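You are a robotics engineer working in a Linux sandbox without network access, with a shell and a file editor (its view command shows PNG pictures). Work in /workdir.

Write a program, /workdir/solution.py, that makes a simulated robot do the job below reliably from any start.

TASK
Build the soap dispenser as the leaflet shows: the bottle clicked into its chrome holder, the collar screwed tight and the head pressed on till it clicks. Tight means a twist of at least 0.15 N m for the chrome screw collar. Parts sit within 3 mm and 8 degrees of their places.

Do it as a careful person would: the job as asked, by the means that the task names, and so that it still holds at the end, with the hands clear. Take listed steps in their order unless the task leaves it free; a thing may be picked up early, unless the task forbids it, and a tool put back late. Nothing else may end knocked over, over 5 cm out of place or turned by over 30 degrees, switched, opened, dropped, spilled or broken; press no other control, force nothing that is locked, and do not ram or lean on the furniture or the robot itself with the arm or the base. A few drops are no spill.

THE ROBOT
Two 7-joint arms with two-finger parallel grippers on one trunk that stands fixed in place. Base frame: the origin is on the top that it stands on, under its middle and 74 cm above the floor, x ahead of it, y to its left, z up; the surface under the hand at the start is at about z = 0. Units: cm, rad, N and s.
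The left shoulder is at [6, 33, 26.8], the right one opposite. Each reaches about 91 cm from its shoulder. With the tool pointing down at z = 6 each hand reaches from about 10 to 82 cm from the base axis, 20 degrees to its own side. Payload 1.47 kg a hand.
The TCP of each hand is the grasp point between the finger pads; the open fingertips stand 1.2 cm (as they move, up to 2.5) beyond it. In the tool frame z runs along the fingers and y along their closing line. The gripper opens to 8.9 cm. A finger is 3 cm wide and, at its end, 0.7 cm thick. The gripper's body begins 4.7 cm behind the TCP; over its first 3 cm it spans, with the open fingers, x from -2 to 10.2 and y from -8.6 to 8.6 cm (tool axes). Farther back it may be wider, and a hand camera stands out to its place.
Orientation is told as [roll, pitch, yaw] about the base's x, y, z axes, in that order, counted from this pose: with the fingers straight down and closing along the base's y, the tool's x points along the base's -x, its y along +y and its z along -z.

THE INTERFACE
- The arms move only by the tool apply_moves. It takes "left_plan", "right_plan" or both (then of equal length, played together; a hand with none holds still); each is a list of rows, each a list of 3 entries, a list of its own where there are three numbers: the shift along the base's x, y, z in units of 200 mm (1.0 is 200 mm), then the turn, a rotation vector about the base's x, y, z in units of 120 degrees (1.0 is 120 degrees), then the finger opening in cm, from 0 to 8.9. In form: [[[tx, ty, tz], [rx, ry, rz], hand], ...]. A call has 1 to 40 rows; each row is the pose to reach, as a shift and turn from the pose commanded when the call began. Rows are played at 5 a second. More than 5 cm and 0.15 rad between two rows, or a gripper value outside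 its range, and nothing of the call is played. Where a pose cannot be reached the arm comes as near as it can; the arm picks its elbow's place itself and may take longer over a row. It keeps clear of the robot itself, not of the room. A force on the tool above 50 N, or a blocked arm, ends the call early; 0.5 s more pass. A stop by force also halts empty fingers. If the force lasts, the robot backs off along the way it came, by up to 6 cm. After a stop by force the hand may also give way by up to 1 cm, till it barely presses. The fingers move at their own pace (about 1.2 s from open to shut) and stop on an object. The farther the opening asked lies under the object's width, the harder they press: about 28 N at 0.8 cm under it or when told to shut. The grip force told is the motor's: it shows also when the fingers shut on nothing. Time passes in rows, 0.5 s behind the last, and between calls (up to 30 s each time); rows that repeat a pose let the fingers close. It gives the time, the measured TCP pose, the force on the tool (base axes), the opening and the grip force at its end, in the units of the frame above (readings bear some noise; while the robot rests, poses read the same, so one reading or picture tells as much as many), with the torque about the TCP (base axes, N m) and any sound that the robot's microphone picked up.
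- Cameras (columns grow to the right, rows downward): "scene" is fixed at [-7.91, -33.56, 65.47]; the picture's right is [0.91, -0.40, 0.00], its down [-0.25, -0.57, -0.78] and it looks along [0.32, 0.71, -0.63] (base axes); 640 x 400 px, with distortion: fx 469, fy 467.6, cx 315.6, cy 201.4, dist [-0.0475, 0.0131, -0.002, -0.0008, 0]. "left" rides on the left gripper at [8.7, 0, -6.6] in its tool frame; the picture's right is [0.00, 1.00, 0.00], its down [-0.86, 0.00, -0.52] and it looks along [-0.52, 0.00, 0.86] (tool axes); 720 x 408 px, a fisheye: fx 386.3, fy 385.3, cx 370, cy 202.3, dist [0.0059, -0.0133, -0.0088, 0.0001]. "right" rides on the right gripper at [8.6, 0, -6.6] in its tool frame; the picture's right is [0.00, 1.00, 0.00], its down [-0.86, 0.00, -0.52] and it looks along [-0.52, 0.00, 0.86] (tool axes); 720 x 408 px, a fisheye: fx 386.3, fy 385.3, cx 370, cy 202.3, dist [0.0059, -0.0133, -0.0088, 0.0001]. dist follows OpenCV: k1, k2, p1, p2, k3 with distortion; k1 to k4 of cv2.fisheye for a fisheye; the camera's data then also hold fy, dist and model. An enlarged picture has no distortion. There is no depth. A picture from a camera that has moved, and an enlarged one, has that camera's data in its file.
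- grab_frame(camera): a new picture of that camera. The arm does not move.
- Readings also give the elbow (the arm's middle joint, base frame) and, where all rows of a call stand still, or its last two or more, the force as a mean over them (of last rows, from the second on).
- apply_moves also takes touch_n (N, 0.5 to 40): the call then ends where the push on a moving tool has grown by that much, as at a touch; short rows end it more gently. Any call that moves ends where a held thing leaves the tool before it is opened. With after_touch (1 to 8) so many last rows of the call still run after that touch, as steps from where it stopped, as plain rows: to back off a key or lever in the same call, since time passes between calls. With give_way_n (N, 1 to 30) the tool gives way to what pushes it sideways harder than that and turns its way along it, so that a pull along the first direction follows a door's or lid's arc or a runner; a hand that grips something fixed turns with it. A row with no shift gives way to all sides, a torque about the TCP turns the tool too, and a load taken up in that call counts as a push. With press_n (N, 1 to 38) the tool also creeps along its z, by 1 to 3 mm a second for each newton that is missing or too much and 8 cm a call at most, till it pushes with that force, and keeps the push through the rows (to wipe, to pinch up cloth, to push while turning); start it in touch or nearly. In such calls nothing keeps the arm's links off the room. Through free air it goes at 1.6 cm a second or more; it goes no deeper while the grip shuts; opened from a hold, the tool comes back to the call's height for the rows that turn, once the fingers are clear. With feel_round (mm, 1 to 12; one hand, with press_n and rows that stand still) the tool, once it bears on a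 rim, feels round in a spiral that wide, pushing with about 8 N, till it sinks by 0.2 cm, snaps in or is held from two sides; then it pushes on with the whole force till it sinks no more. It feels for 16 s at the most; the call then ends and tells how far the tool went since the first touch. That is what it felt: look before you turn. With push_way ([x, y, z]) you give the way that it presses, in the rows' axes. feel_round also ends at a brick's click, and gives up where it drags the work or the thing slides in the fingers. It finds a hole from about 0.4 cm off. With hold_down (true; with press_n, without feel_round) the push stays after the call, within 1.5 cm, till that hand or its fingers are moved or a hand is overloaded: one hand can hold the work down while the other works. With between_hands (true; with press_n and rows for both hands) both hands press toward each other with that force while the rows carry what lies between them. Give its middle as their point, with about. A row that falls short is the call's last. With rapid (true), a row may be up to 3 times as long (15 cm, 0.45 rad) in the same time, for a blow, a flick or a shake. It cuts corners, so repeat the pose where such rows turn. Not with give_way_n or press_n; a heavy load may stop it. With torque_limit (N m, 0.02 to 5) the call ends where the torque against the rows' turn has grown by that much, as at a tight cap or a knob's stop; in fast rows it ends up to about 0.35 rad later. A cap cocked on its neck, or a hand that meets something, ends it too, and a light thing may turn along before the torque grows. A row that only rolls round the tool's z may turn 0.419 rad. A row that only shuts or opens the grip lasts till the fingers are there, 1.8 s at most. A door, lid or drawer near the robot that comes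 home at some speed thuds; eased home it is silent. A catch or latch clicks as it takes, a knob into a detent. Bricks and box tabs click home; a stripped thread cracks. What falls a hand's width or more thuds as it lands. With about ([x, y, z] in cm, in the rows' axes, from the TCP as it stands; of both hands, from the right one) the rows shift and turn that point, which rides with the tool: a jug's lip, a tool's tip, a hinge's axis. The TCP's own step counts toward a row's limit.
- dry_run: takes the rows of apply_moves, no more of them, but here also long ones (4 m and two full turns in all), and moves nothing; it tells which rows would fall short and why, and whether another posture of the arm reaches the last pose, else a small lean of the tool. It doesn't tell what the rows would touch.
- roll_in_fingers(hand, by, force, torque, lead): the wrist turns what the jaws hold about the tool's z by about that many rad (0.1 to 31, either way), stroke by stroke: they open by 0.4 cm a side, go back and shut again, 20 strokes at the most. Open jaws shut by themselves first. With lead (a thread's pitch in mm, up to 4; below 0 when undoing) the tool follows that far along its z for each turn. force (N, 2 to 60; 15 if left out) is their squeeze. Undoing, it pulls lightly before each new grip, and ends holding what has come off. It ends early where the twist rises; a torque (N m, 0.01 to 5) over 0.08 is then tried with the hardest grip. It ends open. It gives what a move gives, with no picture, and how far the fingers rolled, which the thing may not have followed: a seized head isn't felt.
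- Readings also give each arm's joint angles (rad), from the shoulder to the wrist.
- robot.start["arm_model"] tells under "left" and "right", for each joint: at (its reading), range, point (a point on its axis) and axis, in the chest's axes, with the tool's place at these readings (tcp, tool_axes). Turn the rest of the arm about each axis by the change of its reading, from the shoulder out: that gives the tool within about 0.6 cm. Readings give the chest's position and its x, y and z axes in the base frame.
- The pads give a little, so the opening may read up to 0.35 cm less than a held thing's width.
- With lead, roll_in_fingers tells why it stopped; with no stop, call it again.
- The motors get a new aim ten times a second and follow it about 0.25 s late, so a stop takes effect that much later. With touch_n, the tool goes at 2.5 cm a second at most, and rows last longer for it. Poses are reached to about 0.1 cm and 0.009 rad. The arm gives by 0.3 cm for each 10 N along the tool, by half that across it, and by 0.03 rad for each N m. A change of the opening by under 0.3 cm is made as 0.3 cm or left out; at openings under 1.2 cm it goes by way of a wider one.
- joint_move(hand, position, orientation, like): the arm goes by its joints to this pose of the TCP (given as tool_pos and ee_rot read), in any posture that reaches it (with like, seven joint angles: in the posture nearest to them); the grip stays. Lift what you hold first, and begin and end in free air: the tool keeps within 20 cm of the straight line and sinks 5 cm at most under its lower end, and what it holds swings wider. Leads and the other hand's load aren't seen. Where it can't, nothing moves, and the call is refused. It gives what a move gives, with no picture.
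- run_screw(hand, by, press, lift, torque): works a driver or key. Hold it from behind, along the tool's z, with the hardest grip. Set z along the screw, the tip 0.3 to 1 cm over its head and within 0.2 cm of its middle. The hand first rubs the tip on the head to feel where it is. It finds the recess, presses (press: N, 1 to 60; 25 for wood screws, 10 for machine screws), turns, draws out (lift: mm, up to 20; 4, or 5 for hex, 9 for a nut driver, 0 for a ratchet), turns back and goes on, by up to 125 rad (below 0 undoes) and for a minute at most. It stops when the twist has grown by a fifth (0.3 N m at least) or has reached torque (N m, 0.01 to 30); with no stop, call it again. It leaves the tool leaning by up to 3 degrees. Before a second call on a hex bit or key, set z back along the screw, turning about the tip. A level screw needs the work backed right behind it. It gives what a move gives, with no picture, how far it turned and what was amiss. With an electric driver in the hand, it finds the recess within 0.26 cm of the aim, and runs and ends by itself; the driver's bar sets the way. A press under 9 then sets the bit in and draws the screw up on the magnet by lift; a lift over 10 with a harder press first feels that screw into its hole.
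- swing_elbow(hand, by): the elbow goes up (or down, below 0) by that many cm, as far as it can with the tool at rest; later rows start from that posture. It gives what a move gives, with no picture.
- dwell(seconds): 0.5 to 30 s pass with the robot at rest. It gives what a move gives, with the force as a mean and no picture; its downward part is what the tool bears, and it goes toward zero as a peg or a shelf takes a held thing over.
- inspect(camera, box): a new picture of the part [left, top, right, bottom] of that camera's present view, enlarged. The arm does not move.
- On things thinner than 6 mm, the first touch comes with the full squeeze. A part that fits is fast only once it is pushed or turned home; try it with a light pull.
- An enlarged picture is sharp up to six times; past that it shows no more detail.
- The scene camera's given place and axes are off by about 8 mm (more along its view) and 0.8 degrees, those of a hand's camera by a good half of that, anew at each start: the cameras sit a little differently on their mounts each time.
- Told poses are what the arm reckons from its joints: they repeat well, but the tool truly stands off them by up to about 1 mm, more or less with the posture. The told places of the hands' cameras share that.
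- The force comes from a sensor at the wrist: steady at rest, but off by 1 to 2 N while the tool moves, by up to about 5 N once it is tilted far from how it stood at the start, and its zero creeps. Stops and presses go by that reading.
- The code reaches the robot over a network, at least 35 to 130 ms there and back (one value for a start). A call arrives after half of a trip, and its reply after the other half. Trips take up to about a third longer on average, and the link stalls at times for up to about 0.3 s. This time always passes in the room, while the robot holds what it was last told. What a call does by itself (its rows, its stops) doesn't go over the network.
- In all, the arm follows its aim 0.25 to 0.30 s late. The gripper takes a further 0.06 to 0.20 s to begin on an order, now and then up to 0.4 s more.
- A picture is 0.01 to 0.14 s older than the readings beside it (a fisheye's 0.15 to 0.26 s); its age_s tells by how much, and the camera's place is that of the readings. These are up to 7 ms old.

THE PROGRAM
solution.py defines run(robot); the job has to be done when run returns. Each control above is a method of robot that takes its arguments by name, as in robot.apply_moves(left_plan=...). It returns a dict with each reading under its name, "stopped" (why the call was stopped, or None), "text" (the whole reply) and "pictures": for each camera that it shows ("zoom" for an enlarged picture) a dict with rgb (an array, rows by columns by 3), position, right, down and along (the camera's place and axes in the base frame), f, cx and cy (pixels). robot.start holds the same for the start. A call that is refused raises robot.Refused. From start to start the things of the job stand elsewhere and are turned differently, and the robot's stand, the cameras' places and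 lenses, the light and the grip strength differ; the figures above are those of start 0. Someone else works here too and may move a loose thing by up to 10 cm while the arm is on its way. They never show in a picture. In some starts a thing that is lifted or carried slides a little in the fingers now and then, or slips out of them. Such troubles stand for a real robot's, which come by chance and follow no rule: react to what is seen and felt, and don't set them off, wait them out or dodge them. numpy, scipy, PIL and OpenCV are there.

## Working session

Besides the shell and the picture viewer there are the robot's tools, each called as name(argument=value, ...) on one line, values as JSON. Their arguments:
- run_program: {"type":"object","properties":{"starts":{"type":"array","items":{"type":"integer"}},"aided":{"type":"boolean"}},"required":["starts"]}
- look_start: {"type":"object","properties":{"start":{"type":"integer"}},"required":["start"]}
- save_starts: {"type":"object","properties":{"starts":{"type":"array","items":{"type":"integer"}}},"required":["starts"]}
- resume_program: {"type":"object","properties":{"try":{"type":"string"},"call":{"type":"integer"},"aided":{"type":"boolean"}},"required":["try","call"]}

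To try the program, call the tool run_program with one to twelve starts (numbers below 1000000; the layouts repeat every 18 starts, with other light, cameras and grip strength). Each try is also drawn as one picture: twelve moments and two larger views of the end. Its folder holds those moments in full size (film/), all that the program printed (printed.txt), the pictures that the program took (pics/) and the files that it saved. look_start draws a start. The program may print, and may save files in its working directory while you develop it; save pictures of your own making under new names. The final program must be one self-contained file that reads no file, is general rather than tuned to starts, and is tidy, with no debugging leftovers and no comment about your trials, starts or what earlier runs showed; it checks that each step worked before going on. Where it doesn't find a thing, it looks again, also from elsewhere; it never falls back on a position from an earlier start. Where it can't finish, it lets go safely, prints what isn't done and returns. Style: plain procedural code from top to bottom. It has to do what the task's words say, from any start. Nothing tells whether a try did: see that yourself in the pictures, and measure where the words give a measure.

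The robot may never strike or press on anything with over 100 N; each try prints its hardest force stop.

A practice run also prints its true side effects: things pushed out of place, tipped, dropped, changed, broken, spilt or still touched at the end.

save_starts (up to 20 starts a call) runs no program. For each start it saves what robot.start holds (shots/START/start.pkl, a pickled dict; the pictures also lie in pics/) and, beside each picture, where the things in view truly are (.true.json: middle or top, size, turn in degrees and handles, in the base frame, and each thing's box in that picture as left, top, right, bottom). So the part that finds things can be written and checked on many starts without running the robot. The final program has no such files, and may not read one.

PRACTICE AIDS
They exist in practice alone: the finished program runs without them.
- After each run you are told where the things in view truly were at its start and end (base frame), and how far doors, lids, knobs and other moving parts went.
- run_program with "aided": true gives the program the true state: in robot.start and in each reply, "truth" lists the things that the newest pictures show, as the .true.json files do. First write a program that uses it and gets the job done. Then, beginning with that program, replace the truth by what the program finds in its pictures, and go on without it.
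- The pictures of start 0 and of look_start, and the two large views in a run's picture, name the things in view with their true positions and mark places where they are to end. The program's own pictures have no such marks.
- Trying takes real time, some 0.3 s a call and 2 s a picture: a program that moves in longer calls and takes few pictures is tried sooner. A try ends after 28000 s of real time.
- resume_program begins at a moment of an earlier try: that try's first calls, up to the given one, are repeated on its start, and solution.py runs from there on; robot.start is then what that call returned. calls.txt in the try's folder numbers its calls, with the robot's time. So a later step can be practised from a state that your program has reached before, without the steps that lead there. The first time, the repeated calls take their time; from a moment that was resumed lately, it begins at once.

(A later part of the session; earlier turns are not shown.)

```bash
cd /workdir && cat dev/src/a_basics.py dev/src/e_arm.py
```

```text
"""Builds the soap dispenser: bottle, seal, chamber, ball, spring, piston, collar, head.

The parts are found by fitting the edges of their shapes to pictures of the hand cameras.
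Grasps are chosen with a model of the arms and of everything that was seen on the table.
Lengths are in cm, angles in rad, forces in N. A pose is a 4 x 4 matrix.
"""
import re

import cv2
import numpy as np
from scipy.ndimage import distance_transform_edt
from scipy.sparse.csgraph import dijkstra
from scipy.spatial import cKDTree
from scipy.spatial.distance import cdist
from scipy.spatial.transform import Rotation

EYE = np.eye(4)
X, Y, UP = np.eye(3)
STILL, LEVEL = np.zeros(3), X + Y
FINGERS_DOWN = np.diag([-1.0, 1.0, -1.0])
SIDE = {"left": 1, "right": -1}
DEGREE = np.pi / 180

state = {}      # the robot, its latest readings and what it has heard
mounts = {}     # hand -> pose of its camera in the tool frame
places = {}     # thing -> its pose as last seen
openings = {}   # hand -> the opening last asked of it
held = {}       # hand, name and pose in the tool frame of the part being carried
taken = set()   # parts that have been lifted from where they lay at first
built = []      # parts that are in the dispenser
refuted = []    # (part, spot) where a closer look did not show the part
trail = []      # (hand, joint angles) from which the arms have set out, or which they were sent to
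shunned = []    # (hand, joint angles) that an arm was last sent to before a mishap
random = np.random.default_rng(0)


# ---------------------------------------------------------------- poses

def turn(vector):
    return Rotation.from_rotvec(vector).as_matrix()


def turn_vector(matrix):
    return Rotation.from_matrix(matrix).as_rotvec()


def length(v):
    return np.linalg.norm(v, axis=-1)


def unit(v):
    return v / (length(v)[..., None] + 1e-12)


def frame(position=(0, 0, 0), axes=EYE[:3, :3]):
    """A pose, or an array of poses."""
    position, axes = np.asarray(position, float), np.asarray(axes)
    pose = np.zeros(np.broadcast_shapes(position.shape[:-1], axes.shape[:-2]) + (4, 4))
    pose[..., :3, :3], pose[..., :3, 3], pose[..., 3, 3] = axes, position, 1
    return pose


def inverse(pose):
    axes = pose[..., :3, :3].swapaxes(-1, -2)
    return frame(-(axes @ pose[..., :3, 3:])[..., 0], axes)


def put(pose, points):
    return points @ pose[..., :3, :3].swapaxes(-1, -2) + pose[..., None, :3, 3]


def shifted(pose, by):
    return frame(by) @ pose


def yawed(angles):
    return frame(axes=turn(np.multiply.outer(angles, UP)))


def nudged(pose, change, height=0.0):
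    """The pose, shifted by change[:3] and turned by change[3:] about a point of its own z axis."""
    pivot = frame(height * UP)
    moved = pose @ pivot
    moved = frame(moved[..., :3, 3] + change[..., :3], turn(change[..., 3:6]) @ moved[..., :3, :3])
    return moved @ inverse(pivot)


def tilt(pose):
    return np.arccos(np.clip(pose[..., 2, 2], -1, 1))


# ---------------------------------------------------------------- readings and plain moves

def call(control, **arguments):
    """Works a control, and notes its readings and any snap fit that was heard to take or to come undone."""
    reply = getattr(state["robot"], control)(**arguments)
    state.update(reply)
    state["sounds"] += re.findall("snap|pop", str(reply.get("heard")))
    return reply


def tool(hand):
    """The tool's pose at the latest reading."""
    turned = Rotation.from_euler("xyz", state[hand + "_ee_rot"]).as_matrix()
    return frame(state[hand + "_tool_pos"], turned @ FINGERS_DOWN)


def joints(hand):
    return np.array(state[hand + "_joint angles"])


def other_than(hand):
    return "left" if hand == "right" else "right"


def play(hand, shift, turning, count, **options):
    """Plays so many even rows to a shift and turn; tells why they ended early, if they did."""
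    rows = [[(share * shift / 20).tolist(), (share * turning / (120 * DEGREE)).tolist(), float(openings[hand])]
            for share in np.arange(1, count + 1) / count]
    return call("apply_moves", **{hand + "_plan": rows}, **options)["stopped"]


def move(hand, pose, step=2.0, **options):
    """Moves the tool along a straight line."""
    now = tool(hand)
    shift, turning = (pose - now)[:3, 3], turn_vector(pose[:3, :3] @ now[:3, :3].T)
    return play(hand, shift, turning, min(36, 1 + int(max(length(shift) / step, length(turning) / 0.1))), **options)


def glide(hand, pose, step=2.0):
    """A straight move that nothing should stop."""
    stopped = move(hand, pose, step)
    if stopped and not held and "left the tool" in stopped:
        stopped = move(hand, pose, step)
    feel_load()
    if stopped:
        raise RuntimeError(stopped)


def grip(hand, opening):
    if opening != openings[hand]:
        openings[hand] = opening
        play(hand, STILL, STILL, 1)


def look(hand, point=None, half=0.0, box=(166, 0, 574, 408)):
    """An enlarged picture: of the box, or of what lies within 'half' of the point."""
    if point is not None:
        lens, ray = state["lenses"][hand], put(inverse(tool(hand) @ mounts[hand]), point[None])[0]
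        spot = [lens["cx"], lens["cy"]] + unit(ray[:2]) * lens["f"] * np.arctan2(length(ray[:2]), ray[2])
        side = int(np.clip(2 * lens["f"] * half / length(ray), 130, 408))
        left, top = np.clip(spot - side / 2, 0, [720 - side, 408 - side]).astype(int).tolist()
        box = left, top, left + side, top + side
    raw = call("inspect", camera=hand, box=list(box))["pictures"]["zoom"]
    return prepared(raw, hand, tool(hand), state[hand + "_opening"])


# ---------------------------------------------------------------- the arms among the things

# balls (x, y, z, radius) round the feet and shoulders of the arms, which the robot keeps its hands out of
KEEP_OUT = np.array([[6, y, z, 8.6] for y in (-33, 33) for z in (6, 27)])


def chain(hand, angles):
    """For rows of joint angles: the tool's poses, and a point and the axis of each joint."""
    model = state["arm_model"][hand]
    pose = frame(np.tile(state["chest position"], (len(angles), 1)), np.transpose(state["chest axes"]))
    points, axes = [], []
    for point, axis, angle in zip(np.array(model["point"]), unit(np.array(model["axis"])), (angles - model["at"]).T):
        points.append(put(pose, point[None])[:, 0])
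        axes.append(pose[:, :3, :3] @ axis)
        turned = turn(np.outer(angle, axis))
        pose = pose @ frame(point - turned @ point, turned)
    return pose @ frame(model["tcp"], np.transpose(model["tool_axes"])), np.stack(points, 1), np.stack(axes, 1)


def solve(hand, poses, angles):
    """Joint angles for the tool poses, from the given ones on, and whether they reach them."""
    low, high = np.transpose(state["arm_model"][hand]["range"])
    freedom = np.tile([1, 1, 0.4, 1, 1, 1, 1], (len(angles), 1))
    for _ in range(30):
        reached, points, axes = chain(hand, angles)
        miss = np.c_[(poses - reached)[:, :3, 3] / 25, turn_vector((poses @ inverse(reached))[:, :3, :3])]
        slope = np.concatenate([np.cross(axes, reached[:, None, :3, 3] - points) / 25, axes], 2) * freedom[..., None]
        damped = slope.swapaxes(1, 2) @ slope + 0.002 * np.eye(6)
        step = freedom * (slope @ np.linalg.solve(damped, miss[..., None]))[..., 0]
        angles = np.clip(angles + step / np.maximum(1, 2 * abs(step).max(1))[:, None], low + 0.04, high - 0.04)
    return angles, length(miss) < 0.004


def with_radius(points, radius):
    return np.concatenate([points, np.full(points.shape[:-1] + (1,), radius)], -1)


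def arm_balls(hand, angles):
    """For rows of joint angles: the tool's poses, and balls that enclose the arm from wrist to shoulder."""
    poses, points, axes = chain(hand, angles)
    shoulder, upper, elbow, wrist = points[:, 1:5].swapaxes(0, 1)
    forearm = wrist + axes[:, 4] * ((elbow - wrist) * axes[:, 4]).sum(1)[:, None]
    links = ((wrist, forearm, 9, 6), (elbow, elbow, 1, 9), (upper, shoulder, 6, 7.5))
    return poses, np.concatenate([with_radius(np.linspace(a, b, n, axis=1), r) for a, b, n, r in links], 1)


def postures(hand, poses):
    """The easiest joint angles for each tool pose, and their strain: infinite where it is out of reach."""
    wrists = put(poses, -25 * UP[None])[:, 0] - [6, 33 * SIDE[hand], 0]
    seeds = np.array([[0, 0, 0, 1.8, twist, 1.3, spin] for twist in (-0.7, 0.7) for spin in (-2, 0, 2)])
    seeds = seeds[:, None] + np.outer(-SIDE[hand] * np.arctan2(wrists[:, 1], wrists[:, 0]), np.eye(7)[0])
    angles, reached = solve(hand, np.tile(poses, (len(seeds), 1, 1)), seeds.reshape(-1, 7))
    spare = np.c_[abs(angles[..., None] - state["arm_model"][hand]["range"]).min(2), abs(np.sin(angles[:, 5]))]
    strain = np.square(angles) @ [0.05, 0.1, 0.3, 0, 0.05, 0, 0.01] + (0.4 - spare).clip(0).sum(1)
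    bent_back = (-angles[:, 5]).clip(0)
    strain = np.where(reached, strain + 2 * bent_back, np.inf).reshape(len(seeds), -1)
    for posture in (posture for side, posture in shunned if side == hand):
        apart = abs(poses - chain(hand, posture[None])[0]) / [1.3, 1.3, 1.3, 20]
        strain += 4 * np.exp(-apart.sum((1, 2)))
    return angles.reshape(seeds.shape)[strain.argmin(0), np.arange(len(poses))], strain.min(0)


def parking(hand):
    return frame([26, 45 * SIDE[hand], 45], turn((np.pi + 0.55 * SIDE[hand]) * UP) @ FINGERS_DOWN)


def obstacles(hand, without=None):
    """Balls (x, y, z, radius) on the things and, if a hand is given, on the other arm."""
    balls = [state["bags"]]
    if hand:
        pose, arm = arm_balls(other_than(hand), joints(other_than(hand))[None])
        balls += [arm[0], with_radius(put(pose[0], np.array([[0, 0, -1], [3, 0, -9], [0, 0, -21]])), 9)]
    for name, place in places.items():
        if name not in (without, held.get("name")):
            balls.append(with_radius(put(place, SHAPES[name]["skin"]), {"leaflet": 1.5, "stand": 0.3}.get(name, 0.03)))
    return np.vstack(balls)


def hand_gaps(poses, opening, balls, floor=0.0):
    """The room round the fingers at each tool pose; the hand's body needs three times as much."""
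    low, high = np.float32(hand_boxes(opening).swapaxes(0, 1))
    middle, half = (high + low) / 2, (high - low) / 2
    heights = np.minimum(put(poses, middle), put(poses, middle * [1, -1, 1]))[..., 2]
    gaps = heights - abs(poses[:, 2, :3]) @ half.T - floor
    centres, radii = np.float32(balls[:, :3].T), np.float32(balls[:, 3])
    for gap, back in zip(gaps, np.float32(inverse(poses))):
        if gap.min() > 0 and len(balls):
            points = back[:3, :3] @ centres + back[:3, 3:]
            points[1] = abs(points[1])
            near = (abs(points - np.float32([[2.7], [0], [-13]])) - radii < np.float32([[13], [11], [18]])).all(0)
            outside = (abs(points[:, near] - middle[..., None]) - half[..., None]).clip(0)
            gap[:] = np.minimum(gap, (np.sqrt(np.square(outside).sum(1)) - radii[near]).min(1, initial=9))
    return np.minimum(gaps[:, :3].min(1), gaps[:, 3:].min(1) / 3)


def load_points(hand):
    """Some points of what the hand holds, in the tool frame."""
    if held.get("hand") != hand:
        return np.zeros((0, 3))
    points = SHAPES[held["name"]]["skin"]
    return put(held["pose"], points[spaced(points, 1.2)])


def robot_gaps(hand, angles, opening, balls, load=()):
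    """The room round the fingers, for rows of joint angles. The arm and the points of a load need more."""
    poses, arms = arm_balls(hand, angles)
    body = np.concatenate([arms[:, :13], with_radius(put(poses, np.array([[2, 0, -7], [0, 0, -22]])), 9)], 1)
    walls = np.minimum(body[..., :2] - state["room"][0], state["room"][1] - body[..., :2]).min(2) - body[..., 3]
    gaps = np.minimum(hand_gaps(poses, opening, np.vstack([balls, KEEP_OUT])), walls.min(1) / 3)
    tall = balls[(balls[:, 2] > 7) & (length(balls[:, :2] - [6, 33 * SIDE[hand]]) > 7)]
    for k, arm in enumerate(arms[:, :13]):
        gaps[k] = min(gaps[k], (cdist(arm[:, :3], tall[:, :3]) - arm[:, 3:] - tall[:, 3]).min() / 3,
                      (arm[:, 2] - arm[:, 3] - 7).min() / 3)
        if len(load):
            points, near = put(poses[k], load), balls[length(balls[:, :3] - poses[k, :3, 3]) - balls[:, 3] < 18]
            gaps[k] = min(gaps[k], (cdist(points, near[:, :3]) - near[:, 3]).min(initial=points[:, 2].min()) / 4)
    return gaps


def lifted(hand, angles):
    """Joint angles that hold the tool higher up and well in front of the shoulder."""
    pose, base = chain(hand, angles[None])[0][0], np.array([6, 33 * SIDE[hand], 0])
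    out = (pose[:3, 3] - base) * LEVEL
    spots = [np.minimum(base + unit(out) * np.clip(length(out), 27, 84 - z) + z * UP, [far, 99, 99])
             for z, far in ((18, 99), (30, 40), (42, 32))]
    found, reached = solve(hand, frame(spots, pose[:3, :3]), np.tile(angles, (3, 1)))
    return [angles - [0, 0.15, 0, 0.25, 0, 0, 0], *found[reached]]


def leg_cost(hand, start, end, ends, room):
    """The cost of a move by the joints: long and narrow ways cost more, blocked ones infinitely.

    Ends: the tool's place and its room at both ends of the journey. Only near these may a way be narrower.
    """
    spots = chain(hand, np.linspace(start, end, 15))[0][:, :3, 3]
    swerve, way = length(spots - np.linspace(spots[0], spots[-1], 15)).max(), length(np.diff(spots, axis=0)).sum()
    if swerve > 17 or spots[:, 2].min() < min(spots[0, 2], spots[-1, 2]) - 4:
        return np.inf
    for count in (6, 6 + int(way / 2 + 4 * abs(end - start).max())):
        path = np.linspace(start, end, count)[1:]
        gaps, away = room(path), cdist(chain(hand, path)[0][:, :3, 3], ends[:, :3])
        if (gaps < (ends[:, 3] - 0.2 * abs(ends[:, 3]) - 0.05 + 0.015 * away).min(1, initial=0.6)).any():
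            return np.inf
    return 1 + length(end - start) + 0.5 * way * (2 - gaps).clip(0).mean()


def swing(hand, pose, posture):
    """A move by the joints; tells whether the robot took it on."""
    orientation = Rotation.from_matrix(pose[:3, :3] @ FINGERS_DOWN).as_euler("xyz")
    try:
        call("joint_move", hand=hand, position=pose[:3, 3].tolist(), orientation=orientation.tolist(),
             like=posture.tolist())
    except state["robot"].Refused:
        return False
    feel_load()
    if state["stopped"]:
        raise RuntimeError(state["stopped"])
    return True


def slide(hand, pose, least):
    """A straight move, if the way has that much room; tells whether it has."""
    clear = is_clear(hand, shifted(tool(hand), np.linspace(STILL, (pose - tool(hand))[:3, 3], 16)), least)
    if clear:
        glide(hand, pose, 3.0)
    return clear


def travel(hand, pose, posture, rehearse=None):
    """Takes the tool to a pose in free air, by the cheapest clear way; tells whether there is one.

    The robot may add a detour to a move by the joints, so low down an empty hand rather keeps to straight lines.
    Rehearse: an opening of the fingers for which the way is only sought.
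    """
    balls, start, opening = obstacles(hand), joints(hand), rehearse or state[hand + "_opening"]
    load = np.vstack([load_points(hand), [0, opening / 2, 2], [0, -opening / 2, 2]])

    def room(path):
        return robot_gaps(hand, path, opening, balls, load)

    stops = np.array([start, posture, *lifted(hand, start), *lifted(hand, posture),
                      *lifted(hand, (start + posture) / 2)[1:], [0, -0.3, 0, 1.9, 0, 1.5, 0],
                      *[angles for side, angles in trail if side == hand][-4:]])
    poses = chain(hand, stops)[0]
    poses[1] = pose
    ends = np.c_[poses[:2, :3, 3], room(stops[:2])]
    lowness = (29 - np.minimum.outer(poses[:, 2, 3], poses[:, 2, 3])).clip(0) * (not held)
    unturned = abs(poses[:, None] - poses)[..., :3, :3].max((2, 3)) < 0.03
    straight = unturned & (lowness > 0) & (cdist(stops, stops, "chebyshev") < 1.2)
    costs = np.where(cdist(stops, stops) > 0.02, 1 + cdist(stops, stops), np.inf)
    costs[0, 1] = 1
    known, refusals, here = np.isinf(costs), [], 0
    if not rehearse:
        trail.extend([(hand, start), (hand, posture)])
    while here != 1:
        total, onward = dijkstra((costs + lowness * ~straight).T, indices=1, return_predecessors=True)
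        if np.isinf(total[here]):
            shunned.append((hand, posture))
            return False
        route = [here]
        while route[-1] != 1:
            route.append(onward[route[-1]])
        unchecked, there = [leg for leg in zip(route, route[1:]) if not known[leg]], route[1]
        for a, b in unchecked:
            known[a, b], costs[a, b] = True, leg_cost(hand, stops[a], stops[b], ends, room)
        if unchecked:
            continue
        if rehearse:
            break
        if straight[here, there] and not slide(hand, poses[there], min(0.5, 0.8 * ends[1, 3])):
            straight[here, there] = False
        elif straight[here, there] or swing(hand, poses[there], stops[there]):
            trail.insert(-1, (hand, stops[there]))
            here = there
        else:
            costs[slice(None) if there in refusals else here, there] = np.inf
            refusals.append(there)
    return True


def in_reach(hand, pose, by_rows=False):
    """Whether the robot itself holds that the tool can get there."""
    now = tool(hand)
    row = [((pose - now)[:3, 3] / 20).tolist(), (turn_vector(pose[:3, :3] @ now[:3, :3].T) / (120 * DEGREE)).tolist()]
    text = state["robot"].dry_run(**{hand + "_plan": [row + [float(openings[hand])]]})["text"]
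    return "every row is in reach" in text or (not by_rows and "another posture of the arm reaches" in text)


def is_clear(hand, path, least=0.5):
    """Whether the tool can follow these poses from where it is, with that much room or about as much as it has now."""
    angles, reached = solve(hand, path, np.tile(joints(hand), (len(path), 1)))
    gaps = robot_gaps(hand, angles, state[hand + "_opening"], obstacles(hand), load_points(hand))
    return reached.all() and gaps.min() > min(least, 0.9 * gaps[0]) and in_reach(hand, path[-1], True)


def go_to_any(hand, poses, costs=0.0, descent=0.0):
    """Travels to the handiest of the tool poses from which the tool can go down that far."""
    angles, strain = postures(hand, poses)
    gaps = robot_gaps(hand, angles, state[hand + "_opening"], obstacles(hand))
    costs = np.where(gaps > 0.4, costs + strain + 0.04 * length(angles - joints(hand)) + (2.5 - gaps).clip(0), np.inf)
    for k in np.argsort(costs)[:np.isfinite(costs).sum()]:
        if in_reach(hand, shifted(poses[k], -descent * UP)) and travel(hand, poses[k], angles[k]):
            return
    raise RuntimeError(f"the {hand} arm cannot get there")


def park(hand):
    """Raises the hand out of the other one's way."""
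    if length((parking(hand) - tool(hand))[:3, 3]) > 1 and not travel(hand, parking(hand), state["parked"][hand]):
        move(hand, shifted(tool(hand), 4 * UP), touch_n=8)
        raise RuntimeError(f"the {hand} arm has no clear way back")


def view_from(hand, point, distance, leans):
    """Brings the camera to look at the point, leaning by one of these angles from straight down; opens the fingers."""
    park(other_than(hand))
    leaning = frame(axes=turn(np.outer(np.pi + np.array(leans), X))) @ frame(-distance * UP)
    cameras = frame(point) @ yawed(np.arange(12) * np.pi / 6)[None] @ leaning[:, None]
    go_to_any(hand, cameras.reshape(-1, 4, 4) @ inverse(mounts[hand]), np.repeat(np.arange(len(leans)), 12))
    grip(hand, 8.9)


def with_either_hand(spot, action):
    """Does the action with the hand that has the spot in easier reach, or else the other; gives the hand."""
    first, second = sorted(SIDE, key=lambda hand: abs(length(spot[:2] - [6, 33 * SIDE[hand]]) - 38))
    try:
        action(first)
        return first
    except RuntimeError:
        action(second)
        return second


def view(point, distance, leans=(0, 0.3, 0.6)):
    """Brings the camera of either hand to look at the point; gives the hand."""
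    return with_either_hand(point, lambda hand: view_from(hand, point, distance, leans))
```

```bash
cd /workdir && cat dev/src/i_steps.py
```

```text
# ---------------------------------------------------------------- putting a part in

# part -> the thing that it is aimed at, the hardest push on it in the fingers, and how much too high it may be let go
ENTRIES = {"bottle": ("holder", 8, 1.5), "seal": ("bottle", 3, 0.3), "chamber": ("seal", 4, 0.3),
           "ball": ("chamber", 3, 1.5), "spring": ("chamber", 3, 0.3), "piston": ("chamber", 20, 0.3),
           "collar": ("chamber", 4, 0.3), "head": ("collar", 3, 0.0)}


def height_of(hand):
    return tool(hand)[2, 3]


def tips_at(hand):
    return height_of(hand) - fingertip(openings[hand])


def press(hand, force, depth, done=bool):
    """Pushes down step by step till done(), or up to that force or depth, then eases off.

    The arm yields sideways under the load. Each step makes up for that, so that nothing is levered,
    and gives way only to a clear push from the side, as that of a chamfer.
    """
    start, zero = tool(hand)[:3, 3], state[hand + "_force"] * LEVEL
    sent = gone = aside = STILL
    for _ in range(60):
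        push = state[hand + "_force"] - zero
        if done() or push[2] > force or gone[2] < -depth:
            break
        aside = aside + unit(push * LEVEL) * np.clip(0.04 * (length(push[:2]) - 0.8 - 0.08 * push[2]), 0, 0.1)
        step = (aside + 0.015 * push - gone).clip(-0.15, 0.15) * LEVEL - min(0.2, force / 40) * UP
        if play(hand, step, STILL, 1):
            return
        sent, gone = sent + step, tool(hand)[:3, 3] - start
    play(hand, gone - sent, STILL, 5)


def top_of(name):
    return put(places[name], SHAPES[name]["height"] * UP[None])[0]


def aim(hand, name):
    """The point on the table under the top of a built-in thing, as this hand sees it from where it is."""
    start, lean_by = tool(hand), 0.025 * (name == "piston")
    spread = [0.2, 0.2, 0.05 * (name == "holder"), lean_by, lean_by, 0.01 * (name == "holder")]
    score, pose = seek(name, places[name], close_pictures(hand, name), spread)
    if score > 0.12:
        places[name] = shifted(pose, (places[name] - pose)[2, 3] * UP)
    glide(hand, start)
    return top_of(name) * LEVEL


def lower(goal, meets):
    """Lowers the held part to its goal, feeling round wherever it is stopped; tells whether it got there.

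    Meets: the height of the part at which it may first touch.
    The head sinks only a little on the rod before it is pressed, so its rim is set on the rod first, to compare.
    """
    hand, name = held["hand"], held["name"]
    pose, (_, force, leeway) = goal @ inverse(held["pose"]), ENTRIES[name]
    enough = pose[2, 3] + leeway
    offsets = [0.1 * np.sqrt(k) * turn((2.4 * k + state["t"]) * UP) @ X for k in range(8 if force < 10 else 3)]
    if name == "head":
        offsets.insert(0, 0.65 * unit(pose[:3, 1] * LEVEL))
    for gap in (1.5, 0.5):
        move(hand, shifted(pose, offsets[0] + (meets + gap - goal[2, 3]) * UP), 0.4, touch_n=4)
    for k, offset in enumerate(offsets):
        if k:
            move(hand, shifted(tool(hand), 0.6 * UP))
            move(hand, shifted(pose, offset + (height_of(hand) - 0.2 - pose[2, 3]) * UP), touch_n=4)
        move(hand, shifted(pose, offset), 0.1, touch_n=2.5)
        if height_of(hand) > enough:
            press(hand, force, height_of(hand) - enough)
        feel_load()
        if name == "head" and k == 0:
            enough = height_of(hand) - 0.09
        elif height_of(hand) < enough + 0.01:
            return True
    return False


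def leave_in(hand, name):
    """Sees that the part will stay when it is let go, and lets it go."""
    if name == "piston":
        press(hand, 13, 0.3)
    if name == "head":
        squeeze = state[hand + "_gripper_force"]
        press(hand, 30, 1.3, lambda: clicks() > 1 or state[hand + "_gripper_force"] < 0.85 * squeeze)
    if name == "chamber":
        path = shifted(tool(hand), np.outer(np.arange(0.1, 2, 0.1), -UP))
        press(hand, 5, 0.1 * np.cumprod(hand_gaps(path, held["width"], obstacles(hand)) > 0.2).sum())
    let_go()
    if name == "chamber":
        grip(hand, 4.6)
        grip(hand, 7.5)
    back_off()


def put_in(name):
    """Brings the held part into the dispenser and lets it go there. The collar is threaded over the rod first."""
    hand = held["hand"]
    for _ in range(2 if name == "bottle" else 4):
        goal = carry(entry_poses(name), ENTRIES[name][2])
        if goal is None:
            break
        spot = aim(hand, ENTRIES[name][0])
        goal = frame(spot + HEIGHTS[name][1] * UP, nearest_to(goal, entry_poses(name))[:3, :3])
        stages = [(goal, HEIGHTS[name][0])]
        if name == "collar":
            stages = [(frame(aim(hand, "piston") + 14.2 * UP, goal[:3, :3]), 15.3), (goal, 12.6)]
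        measure_load()
        if length((tool(hand) @ held["pose"] - goal)[:3, 2]) < 0.3:
            above = shifted(goal @ inverse(held["pose"]), hover(name) * UP)
            state["way back"] = hand, above
            if all(lower(*stage) for stage in stages):
                return leave_in(hand, name)
        back_off()
    raise RuntimeError(f"the {name} does not go in as it is held")


# ---------------------------------------------------------------- making each part fast

TIGHT = 0.28    # N m: the twist that the collar is given


def stand_over(height, opening, turns=range(0, 360, 15)):
    """Brings a hand, fingers down, to 4 cm over that height of the dispenser; gives the hand."""
    poses = in_dispenser(height + 6.5) @ yawed(np.array(turns) * DEGREE) @ frame(axes=FINGERS_DOWN)

    def go(hand):
        park(other_than(hand))
        go_to_any(hand, poses, descent=height - 7)
        grip(hand, opening)
        state["way back"] = hand, tool(hand)

    return with_either_hand(poses[0, :3, 3], go)


def see_on_dispenser(hand, name):
    """Finds the part about where it was let go, or at a second look farther off, and notes its place."""
    pose, best = places[name], 0.0
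    for spread, needed in (([0.15, 0.15, 0.3, 0.03, 0.03, 0.05], 0.65), ([0.3, 0.3, 2.0, 0.15, 0.15, 0.15], 0.45)):
        pictures = close_pictures(hand, name)
        poses = np.array([pose, seek(name, places[name], pictures, spread)[1]])
        scores = likeness(name, poses, pictures, 0.08)
        pose, best = poses[scores.argmax()], max(best, scores.max())
        if best > needed * max(USUAL_SCORE[name], 0.4):
            places[name] = pose @ yawed(nozzle_turn(pose, pictures) if name == "head" else 0)
            return
    lose(name, "is not on the dispenser")


def come_down(hand, spot, height):
    """Sets the tool straight over a spot and lowers it till the fingertips are at that height."""
    pose = tool(hand)
    pose[:3, :3] = turn(np.cross(pose[:3, 2], -UP)) @ pose[:3, :3]
    pose[:2, 3] = spot[:2]
    glide(hand, pose)
    state["way back"] = hand, pose
    for gap in (1.0, 0.4, 0):
        move(hand, shifted(pose, (height + gap + fingertip(openings[hand]) - pose[2, 3]) * UP), 0.5, touch_n=4)
    if tips_at(hand) > height + 1.2:
        raise RuntimeError(f"the {hand} hand cannot come down on the dispenser")


def press_on(hand, spot, height, force, done=bool):
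    """Presses the fingertips on what stands at about that height; gives the height that it has afterwards."""
    come_down(hand, spot, height + 0.4)
    move(hand, shifted(tool(hand), -1.2 * UP), 0.1, touch_n=3)
    press(hand, force, 1.6, done)
    top = tips_at(hand)
    back_off()
    return top


def clicks():
    """How many of the snap fits hold, by what has been heard."""
    return state["sounds"].count("snap") - state["sounds"].count("pop")


def click_bottle():
    """Presses on the bottle's neck till the holder's catch clicks."""
    hand = stand_over(12, 2.6)
    see_on_dispenser(hand, "bottle")
    top = press_on(hand, places["holder"][:3, 3], 12.2, 40, clicks)
    return clicks() > 0 and abs(top - 11.9) < 0.3


def click_bottle_again():
    """Presses a bottle that has left its catch home again, with a finger on either side of the rod."""
    if press_on(stand_over(20, 2.6), places["holder"][:3, 3], 13.0, 40, clicks) > 13.1:
        raise RuntimeError("the bottle does not go back into its catch")
    state["sounds"] = ["snap"]


def seat_seal():
    """Presses the seal into the neck till its rim is felt at the right height."""
    hand = stand_over(12.7, 2.0)
    see_on_dispenser(hand, "seal")
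    return abs(press_on(hand, places["seal"][:3, 3], 12.8, 40, lambda: tips_at(hand) < 12.25) - 12.22) < 0.17


def set_upright(top):
    """Closes the fingers, along the way that it leans, loosely on the flange of a chamber with its top there."""
    x, y, _ = put(inverse(in_dispenser(0)), top[None])[0]
    hand = stand_over(17, 8.9, np.arctan2(y, x) / DEGREE + np.array([90, 270]))
    come_down(hand, top_of("seal"), 14.2)
    for opening in (3.6, 4.6, 8.9):
        grip(hand, opening)
    back_off()


def seat_chamber():
    """A chamber that has not dropped into the bottle is set upright or pushed down."""
    spot = places["holder"][:3, 3]
    for _ in range(4):
        if "chamber" in bore_shows():
            places["chamber"] = in_dispenser(HEIGHTS["chamber"][2])
            return abs(press_on(stand_over(12.7, 2.0), spot, 12.6, 10) - 12.5) < 0.25
        hand = stand_over(17, 2.0)
        see_on_dispenser(hand, "chamber")
        top = top_of("chamber")
        if length((top - spot)[:2]) > 0.6:
            set_upright(top)
        else:
            press_on(hand, top, max(top[2], 12.6), 10)
    return False


def bore_shows():
    """Which of chamber, ball and spring are at home, seen from straight above: the ball glints, the coil shines."""
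    spot = in_dispenser(12.5)[:3, 3]
    picture = look(view(spot, 19, (0,)), spot, 2)
    score, pose = seek("chamber", in_dispenser(HEIGHTS["chamber"][2]), [picture], [0.15, 0.15, 0, 0, 0, 0])
    ball = frame([*middle_of("chamber", pose)[:2], HEIGHTS["ball"][2]])
    ball = fit("ball", ball, [picture], [0.1, 0.1, 0.1, 0, 0, 0], 0.1)
    rings = loft([(radius, 2.9) for radius in np.arange(0, 0.95, 0.02)], 48, to_camera(picture) @ ball)
    shade = np.log(cv2.remap(picture["rgb"], np.float32(pixels(picture, rings)), None, cv2.INTER_LINEAR).mean(2) + 30)
    glint = min(1, shade[:20].max() - np.median(shade[:20]))
    coil = np.median((shade[27:-4] - np.maximum(shade[23:-8], shade[31:])).max(0))
    signs = score > 0.33, likeness("ball", ball[None], [picture], 0.05)[0] + 0.3 * glint > 0.62, coil > 0.2
    return ("chamber", "ball", "spring")[:np.cumprod(signs).sum()]


def seat_ball():
    if not any("ball" in bore_shows() for _ in range(2)):
        lose("ball", "is not in the chamber")
    return True


def seat_spring():
    """A spring that has caught in the chamber's mouth is tapped down."""
    if "spring" in bore_shows():
        return True
    hand = stand_over(15, 0.0)
    see_on_dispenser(hand, "spring")
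    press_on(hand, top_of("spring"), top_of("spring")[2], 5)
    return "spring" in bore_shows()


def seat_piston():
    """The rod's height is felt, and a piston that sticks in the chamber's mouth is pushed down."""
    hand = stand_over(17.4, 0.0)
    top = press_on(hand, top_of("chamber"), 17.6, 20, lambda: tips_at(hand) < 17.5)
    if top < 17.0:
        lose("piston", "is not in the chamber")
    return top < 17.6


def roll(hand, angle, **options):
    """Turns the tool about the vertical, more slowly where it is to feel its way."""
    return play(hand, STILL, angle * UP, 1 + int(abs(angle) / (0.2 if options else 0.35)), **options)


def roll_to(hand, pose, beyond):
    roll(hand, turn_vector((pose @ inverse(tool(hand)))[:3, :3])[2] + beyond)


def free_roll(hand, step):
    """How far the tool, fingers down, can roll in up to six such steps."""
    return step * max(k for k in range(7) if k == 0 or is_clear(hand, tool(hand) @ yawed(-step * np.arange(k + 1))))


def centred(middle, pose, push):
    """The pose, shifted toward the axis of a thing that pushes so on the fingers that grip it."""
    return shifted(middle, 0.4 * ((pose - middle)[:3, 3] + 0.04 * push) * LEVEL)


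def turn_on(hand, angle, zero):
    """One stroke on the gripped collar, in small steps once it resists; gives the twist at its end."""
    if not roll(hand, angle, press_n=4, give_way_n=1, torque_limit=0.1):
        return 0.0
    for _ in range(14):
        roll(hand, -0.02)
        if state[hand + "_moment"][2] - zero > TIGHT:
            break
    return state[hand + "_moment"][2] - zero


def screw_collar():
    """Turns the collar on, stroke by stroke, till it takes well over the twist that counts as tight.

    A grip off the middle levers the bottle out of its catch; the hand then grips again, better centred.
    """
    hand = stand_over(17.4, 5.6)
    see_on_dispenser(hand, "collar")
    come_down(hand, (middle_of("collar", places["collar"]) + places["holder"][:3, 3]) / 2, 11.5)
    middle, twist, regrips = tool(hand), 0.0, 0
    back, on = free_roll(hand, 0.25), free_roll(hand, -0.25)
    for _ in range(6 + int(25 / max(back - on, 0.5))):
        roll_to(hand, middle, back)
        move(hand, middle @ yawed(-back))
        free, zero = np.array(state[hand + "_force"]), state[hand + "_moment"][2]
        grip(hand, 3.7)
        gripped = abs(state[hand + "_opening"] - 4.5) < 0.25
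        middle = centred(middle, tool(hand), state[hand + "_force"] - free)
        if clicks() or regrips == 6:
            twist = turn_on(hand, on - back, zero)
        else:
            regrips += 1
        pose, push = tool(hand), np.array(state[hand + "_force"])
        grip(hand, 5.6)
        middle = centred(middle, pose, push - state[hand + "_force"])
        if twist > TIGHT or not gripped:
            break
    roll_to(hand, middle, 0)
    back_off()
    places["collar"] = in_dispenser(HEIGHTS["collar"][2])
    see_on_dispenser(hand, "collar")
    return twist > TIGHT and places["collar"][2, 3] < HEIGHTS["collar"][2] + 0.3


def point_nozzle():
    """Turns the head till its nozzle is seen to point toward the robot; tells whether it does."""
    for tolerance in (3, 3.5, 4, 5, 6):
        hand = stand_over(20, 4.2, (60, 90, 120, 240, 270, 300))
        see_on_dispenser(hand, "head")
        off = turn_vector((places["head"] @ inverse(in_dispenser(0)))[:3, :3])[2]
        if abs(off) < tolerance * DEGREE:
            return True
        come_down(hand, top_of("head"), 18.6)
        grip(hand, 2.5)
        roll(hand, -off, torque_limit=0.1)
        grip(hand, 4.2)
        back_off()
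    return False


def click_head():
    """Presses the head firmly onto the rod, and checks its click, its height and its nozzle."""
    hand = stand_over(20, 1.3)
    see_on_dispenser(hand, "head")
    top, spot = top_of("head"), top_of("collar")
    if tilt(places["head"]) > 0.35 or length((top - spot)[:2]) > 1.1:
        return False
    height = press_on(hand, spot, top[2] + 0.3, 40, lambda: clicks() > 1 and state[hand + "_force"][2] > 30)
    places["head"] = shifted(places["head"], (height - top[2]) * UP)
    return abs(height - 19.1) < 0.25 and point_nozzle() and clicks() > 1


# part -> the step that makes it fast and tells whether it is home
FINISH = {"bottle": click_bottle, "seal": seat_seal, "chamber": seat_chamber, "ball": seat_ball,
          "spring": seat_spring, "piston": seat_piston, "collar": screw_collar, "head": click_head}


def build_in(name):
    """Puts the part in and makes it fast.

    One that will not go home is taken out and put in afresh. One that is lost is also sought in its own place.
    """
    if built and not clicks() and not on_dispenser(name):
        click_bottle_again()
    askew, state["askew"] = state["askew"], False
    if name in taken and name not in places and state["mishaps"] % 3 == 2:
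        places[name] = in_dispenser(HEIGHTS[name][2])
    if askew or not on_dispenser(name):
        find_missing(name)
        if not built:
            clear_holder()
        fetch(name)
        put_in(name)
    if not (FINISH[name]() or FINISH[name]()):
        state["askew"] = True
        raise RuntimeError(f"the {name} is not home")
    places[name] = in_dispenser(HEIGHTS[name][2])
    built.append(name)
    shunned.clear()
    state["mishaps"] = 0


# ---------------------------------------------------------------- the job

def begin(robot):
    state.update(robot.start, robot=robot, lenses=robot.start["pictures"], sounds=[], bags=np.zeros((0, 4)),
                 room=np.array([[-50, -60], [75, 70]]), mishaps=0, askew=False)
    state["way back"] = None
    state["parked"] = {hand: postures(hand, parking(hand)[None])[0][0] for hand in SIDE}
    places["stand"] = EYE
    for hand in SIDE:
        mounts[hand], openings[hand] = CAMERA_MOUNT, 8.9
        trail.append((hand, joints(hand)))


def raise_hands():
    for hand in SIDE:
        move(hand, shifted(tool(hand), max(0, 42 - height_of(hand)) * UP), touch_n=15)
    for hand in sorted(SIDE, key=lambda hand: -SIDE[hand] * tool(hand)[1, 3]):
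        park(hand)


def tidy_up():
    """After a mishap: draws the hand back and puts down what it still holds."""
    feel_load()
    back_off()
    if held:
        set_down()


def next_step():
    tidy_up()
    if "holder" not in places:
        raise_hands()
    build_in(PARTS[len(built)])


def let_go_here():
    """Lowers a part that is still held till it touches, and lets it go."""
    if held:
        hand = held["hand"]
        state["way back"] = hand, tool(hand)
        move(hand, shifted(tool(hand), -height_of(hand) * UP), touch_n=3)
        let_go()
        back_off()


def attempt(step):
    """Does a step and tells whether it went well; if not, says what went wrong."""
    try:
        step()
        return True
    except Exception as trouble:
        print("Mishap:", trouble)
        return False


def run(robot):
    """Builds the parts in, one after another. A step that goes wrong is taken up again, ten times at the most."""
    begin(robot)
    while len(built) < len(PARTS) and state["mishaps"] < 10:
        if not attempt(next_step):
            shunned.append(trail[-1])
            state["mishaps"] += 1
    for step in (tidy_up, let_go_here, park_both):
        attempt(step)
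    print("Not done: " + ", ".join(PARTS[len(built):]) if len(built) < len(PARTS) else "The dispenser is built.")
```

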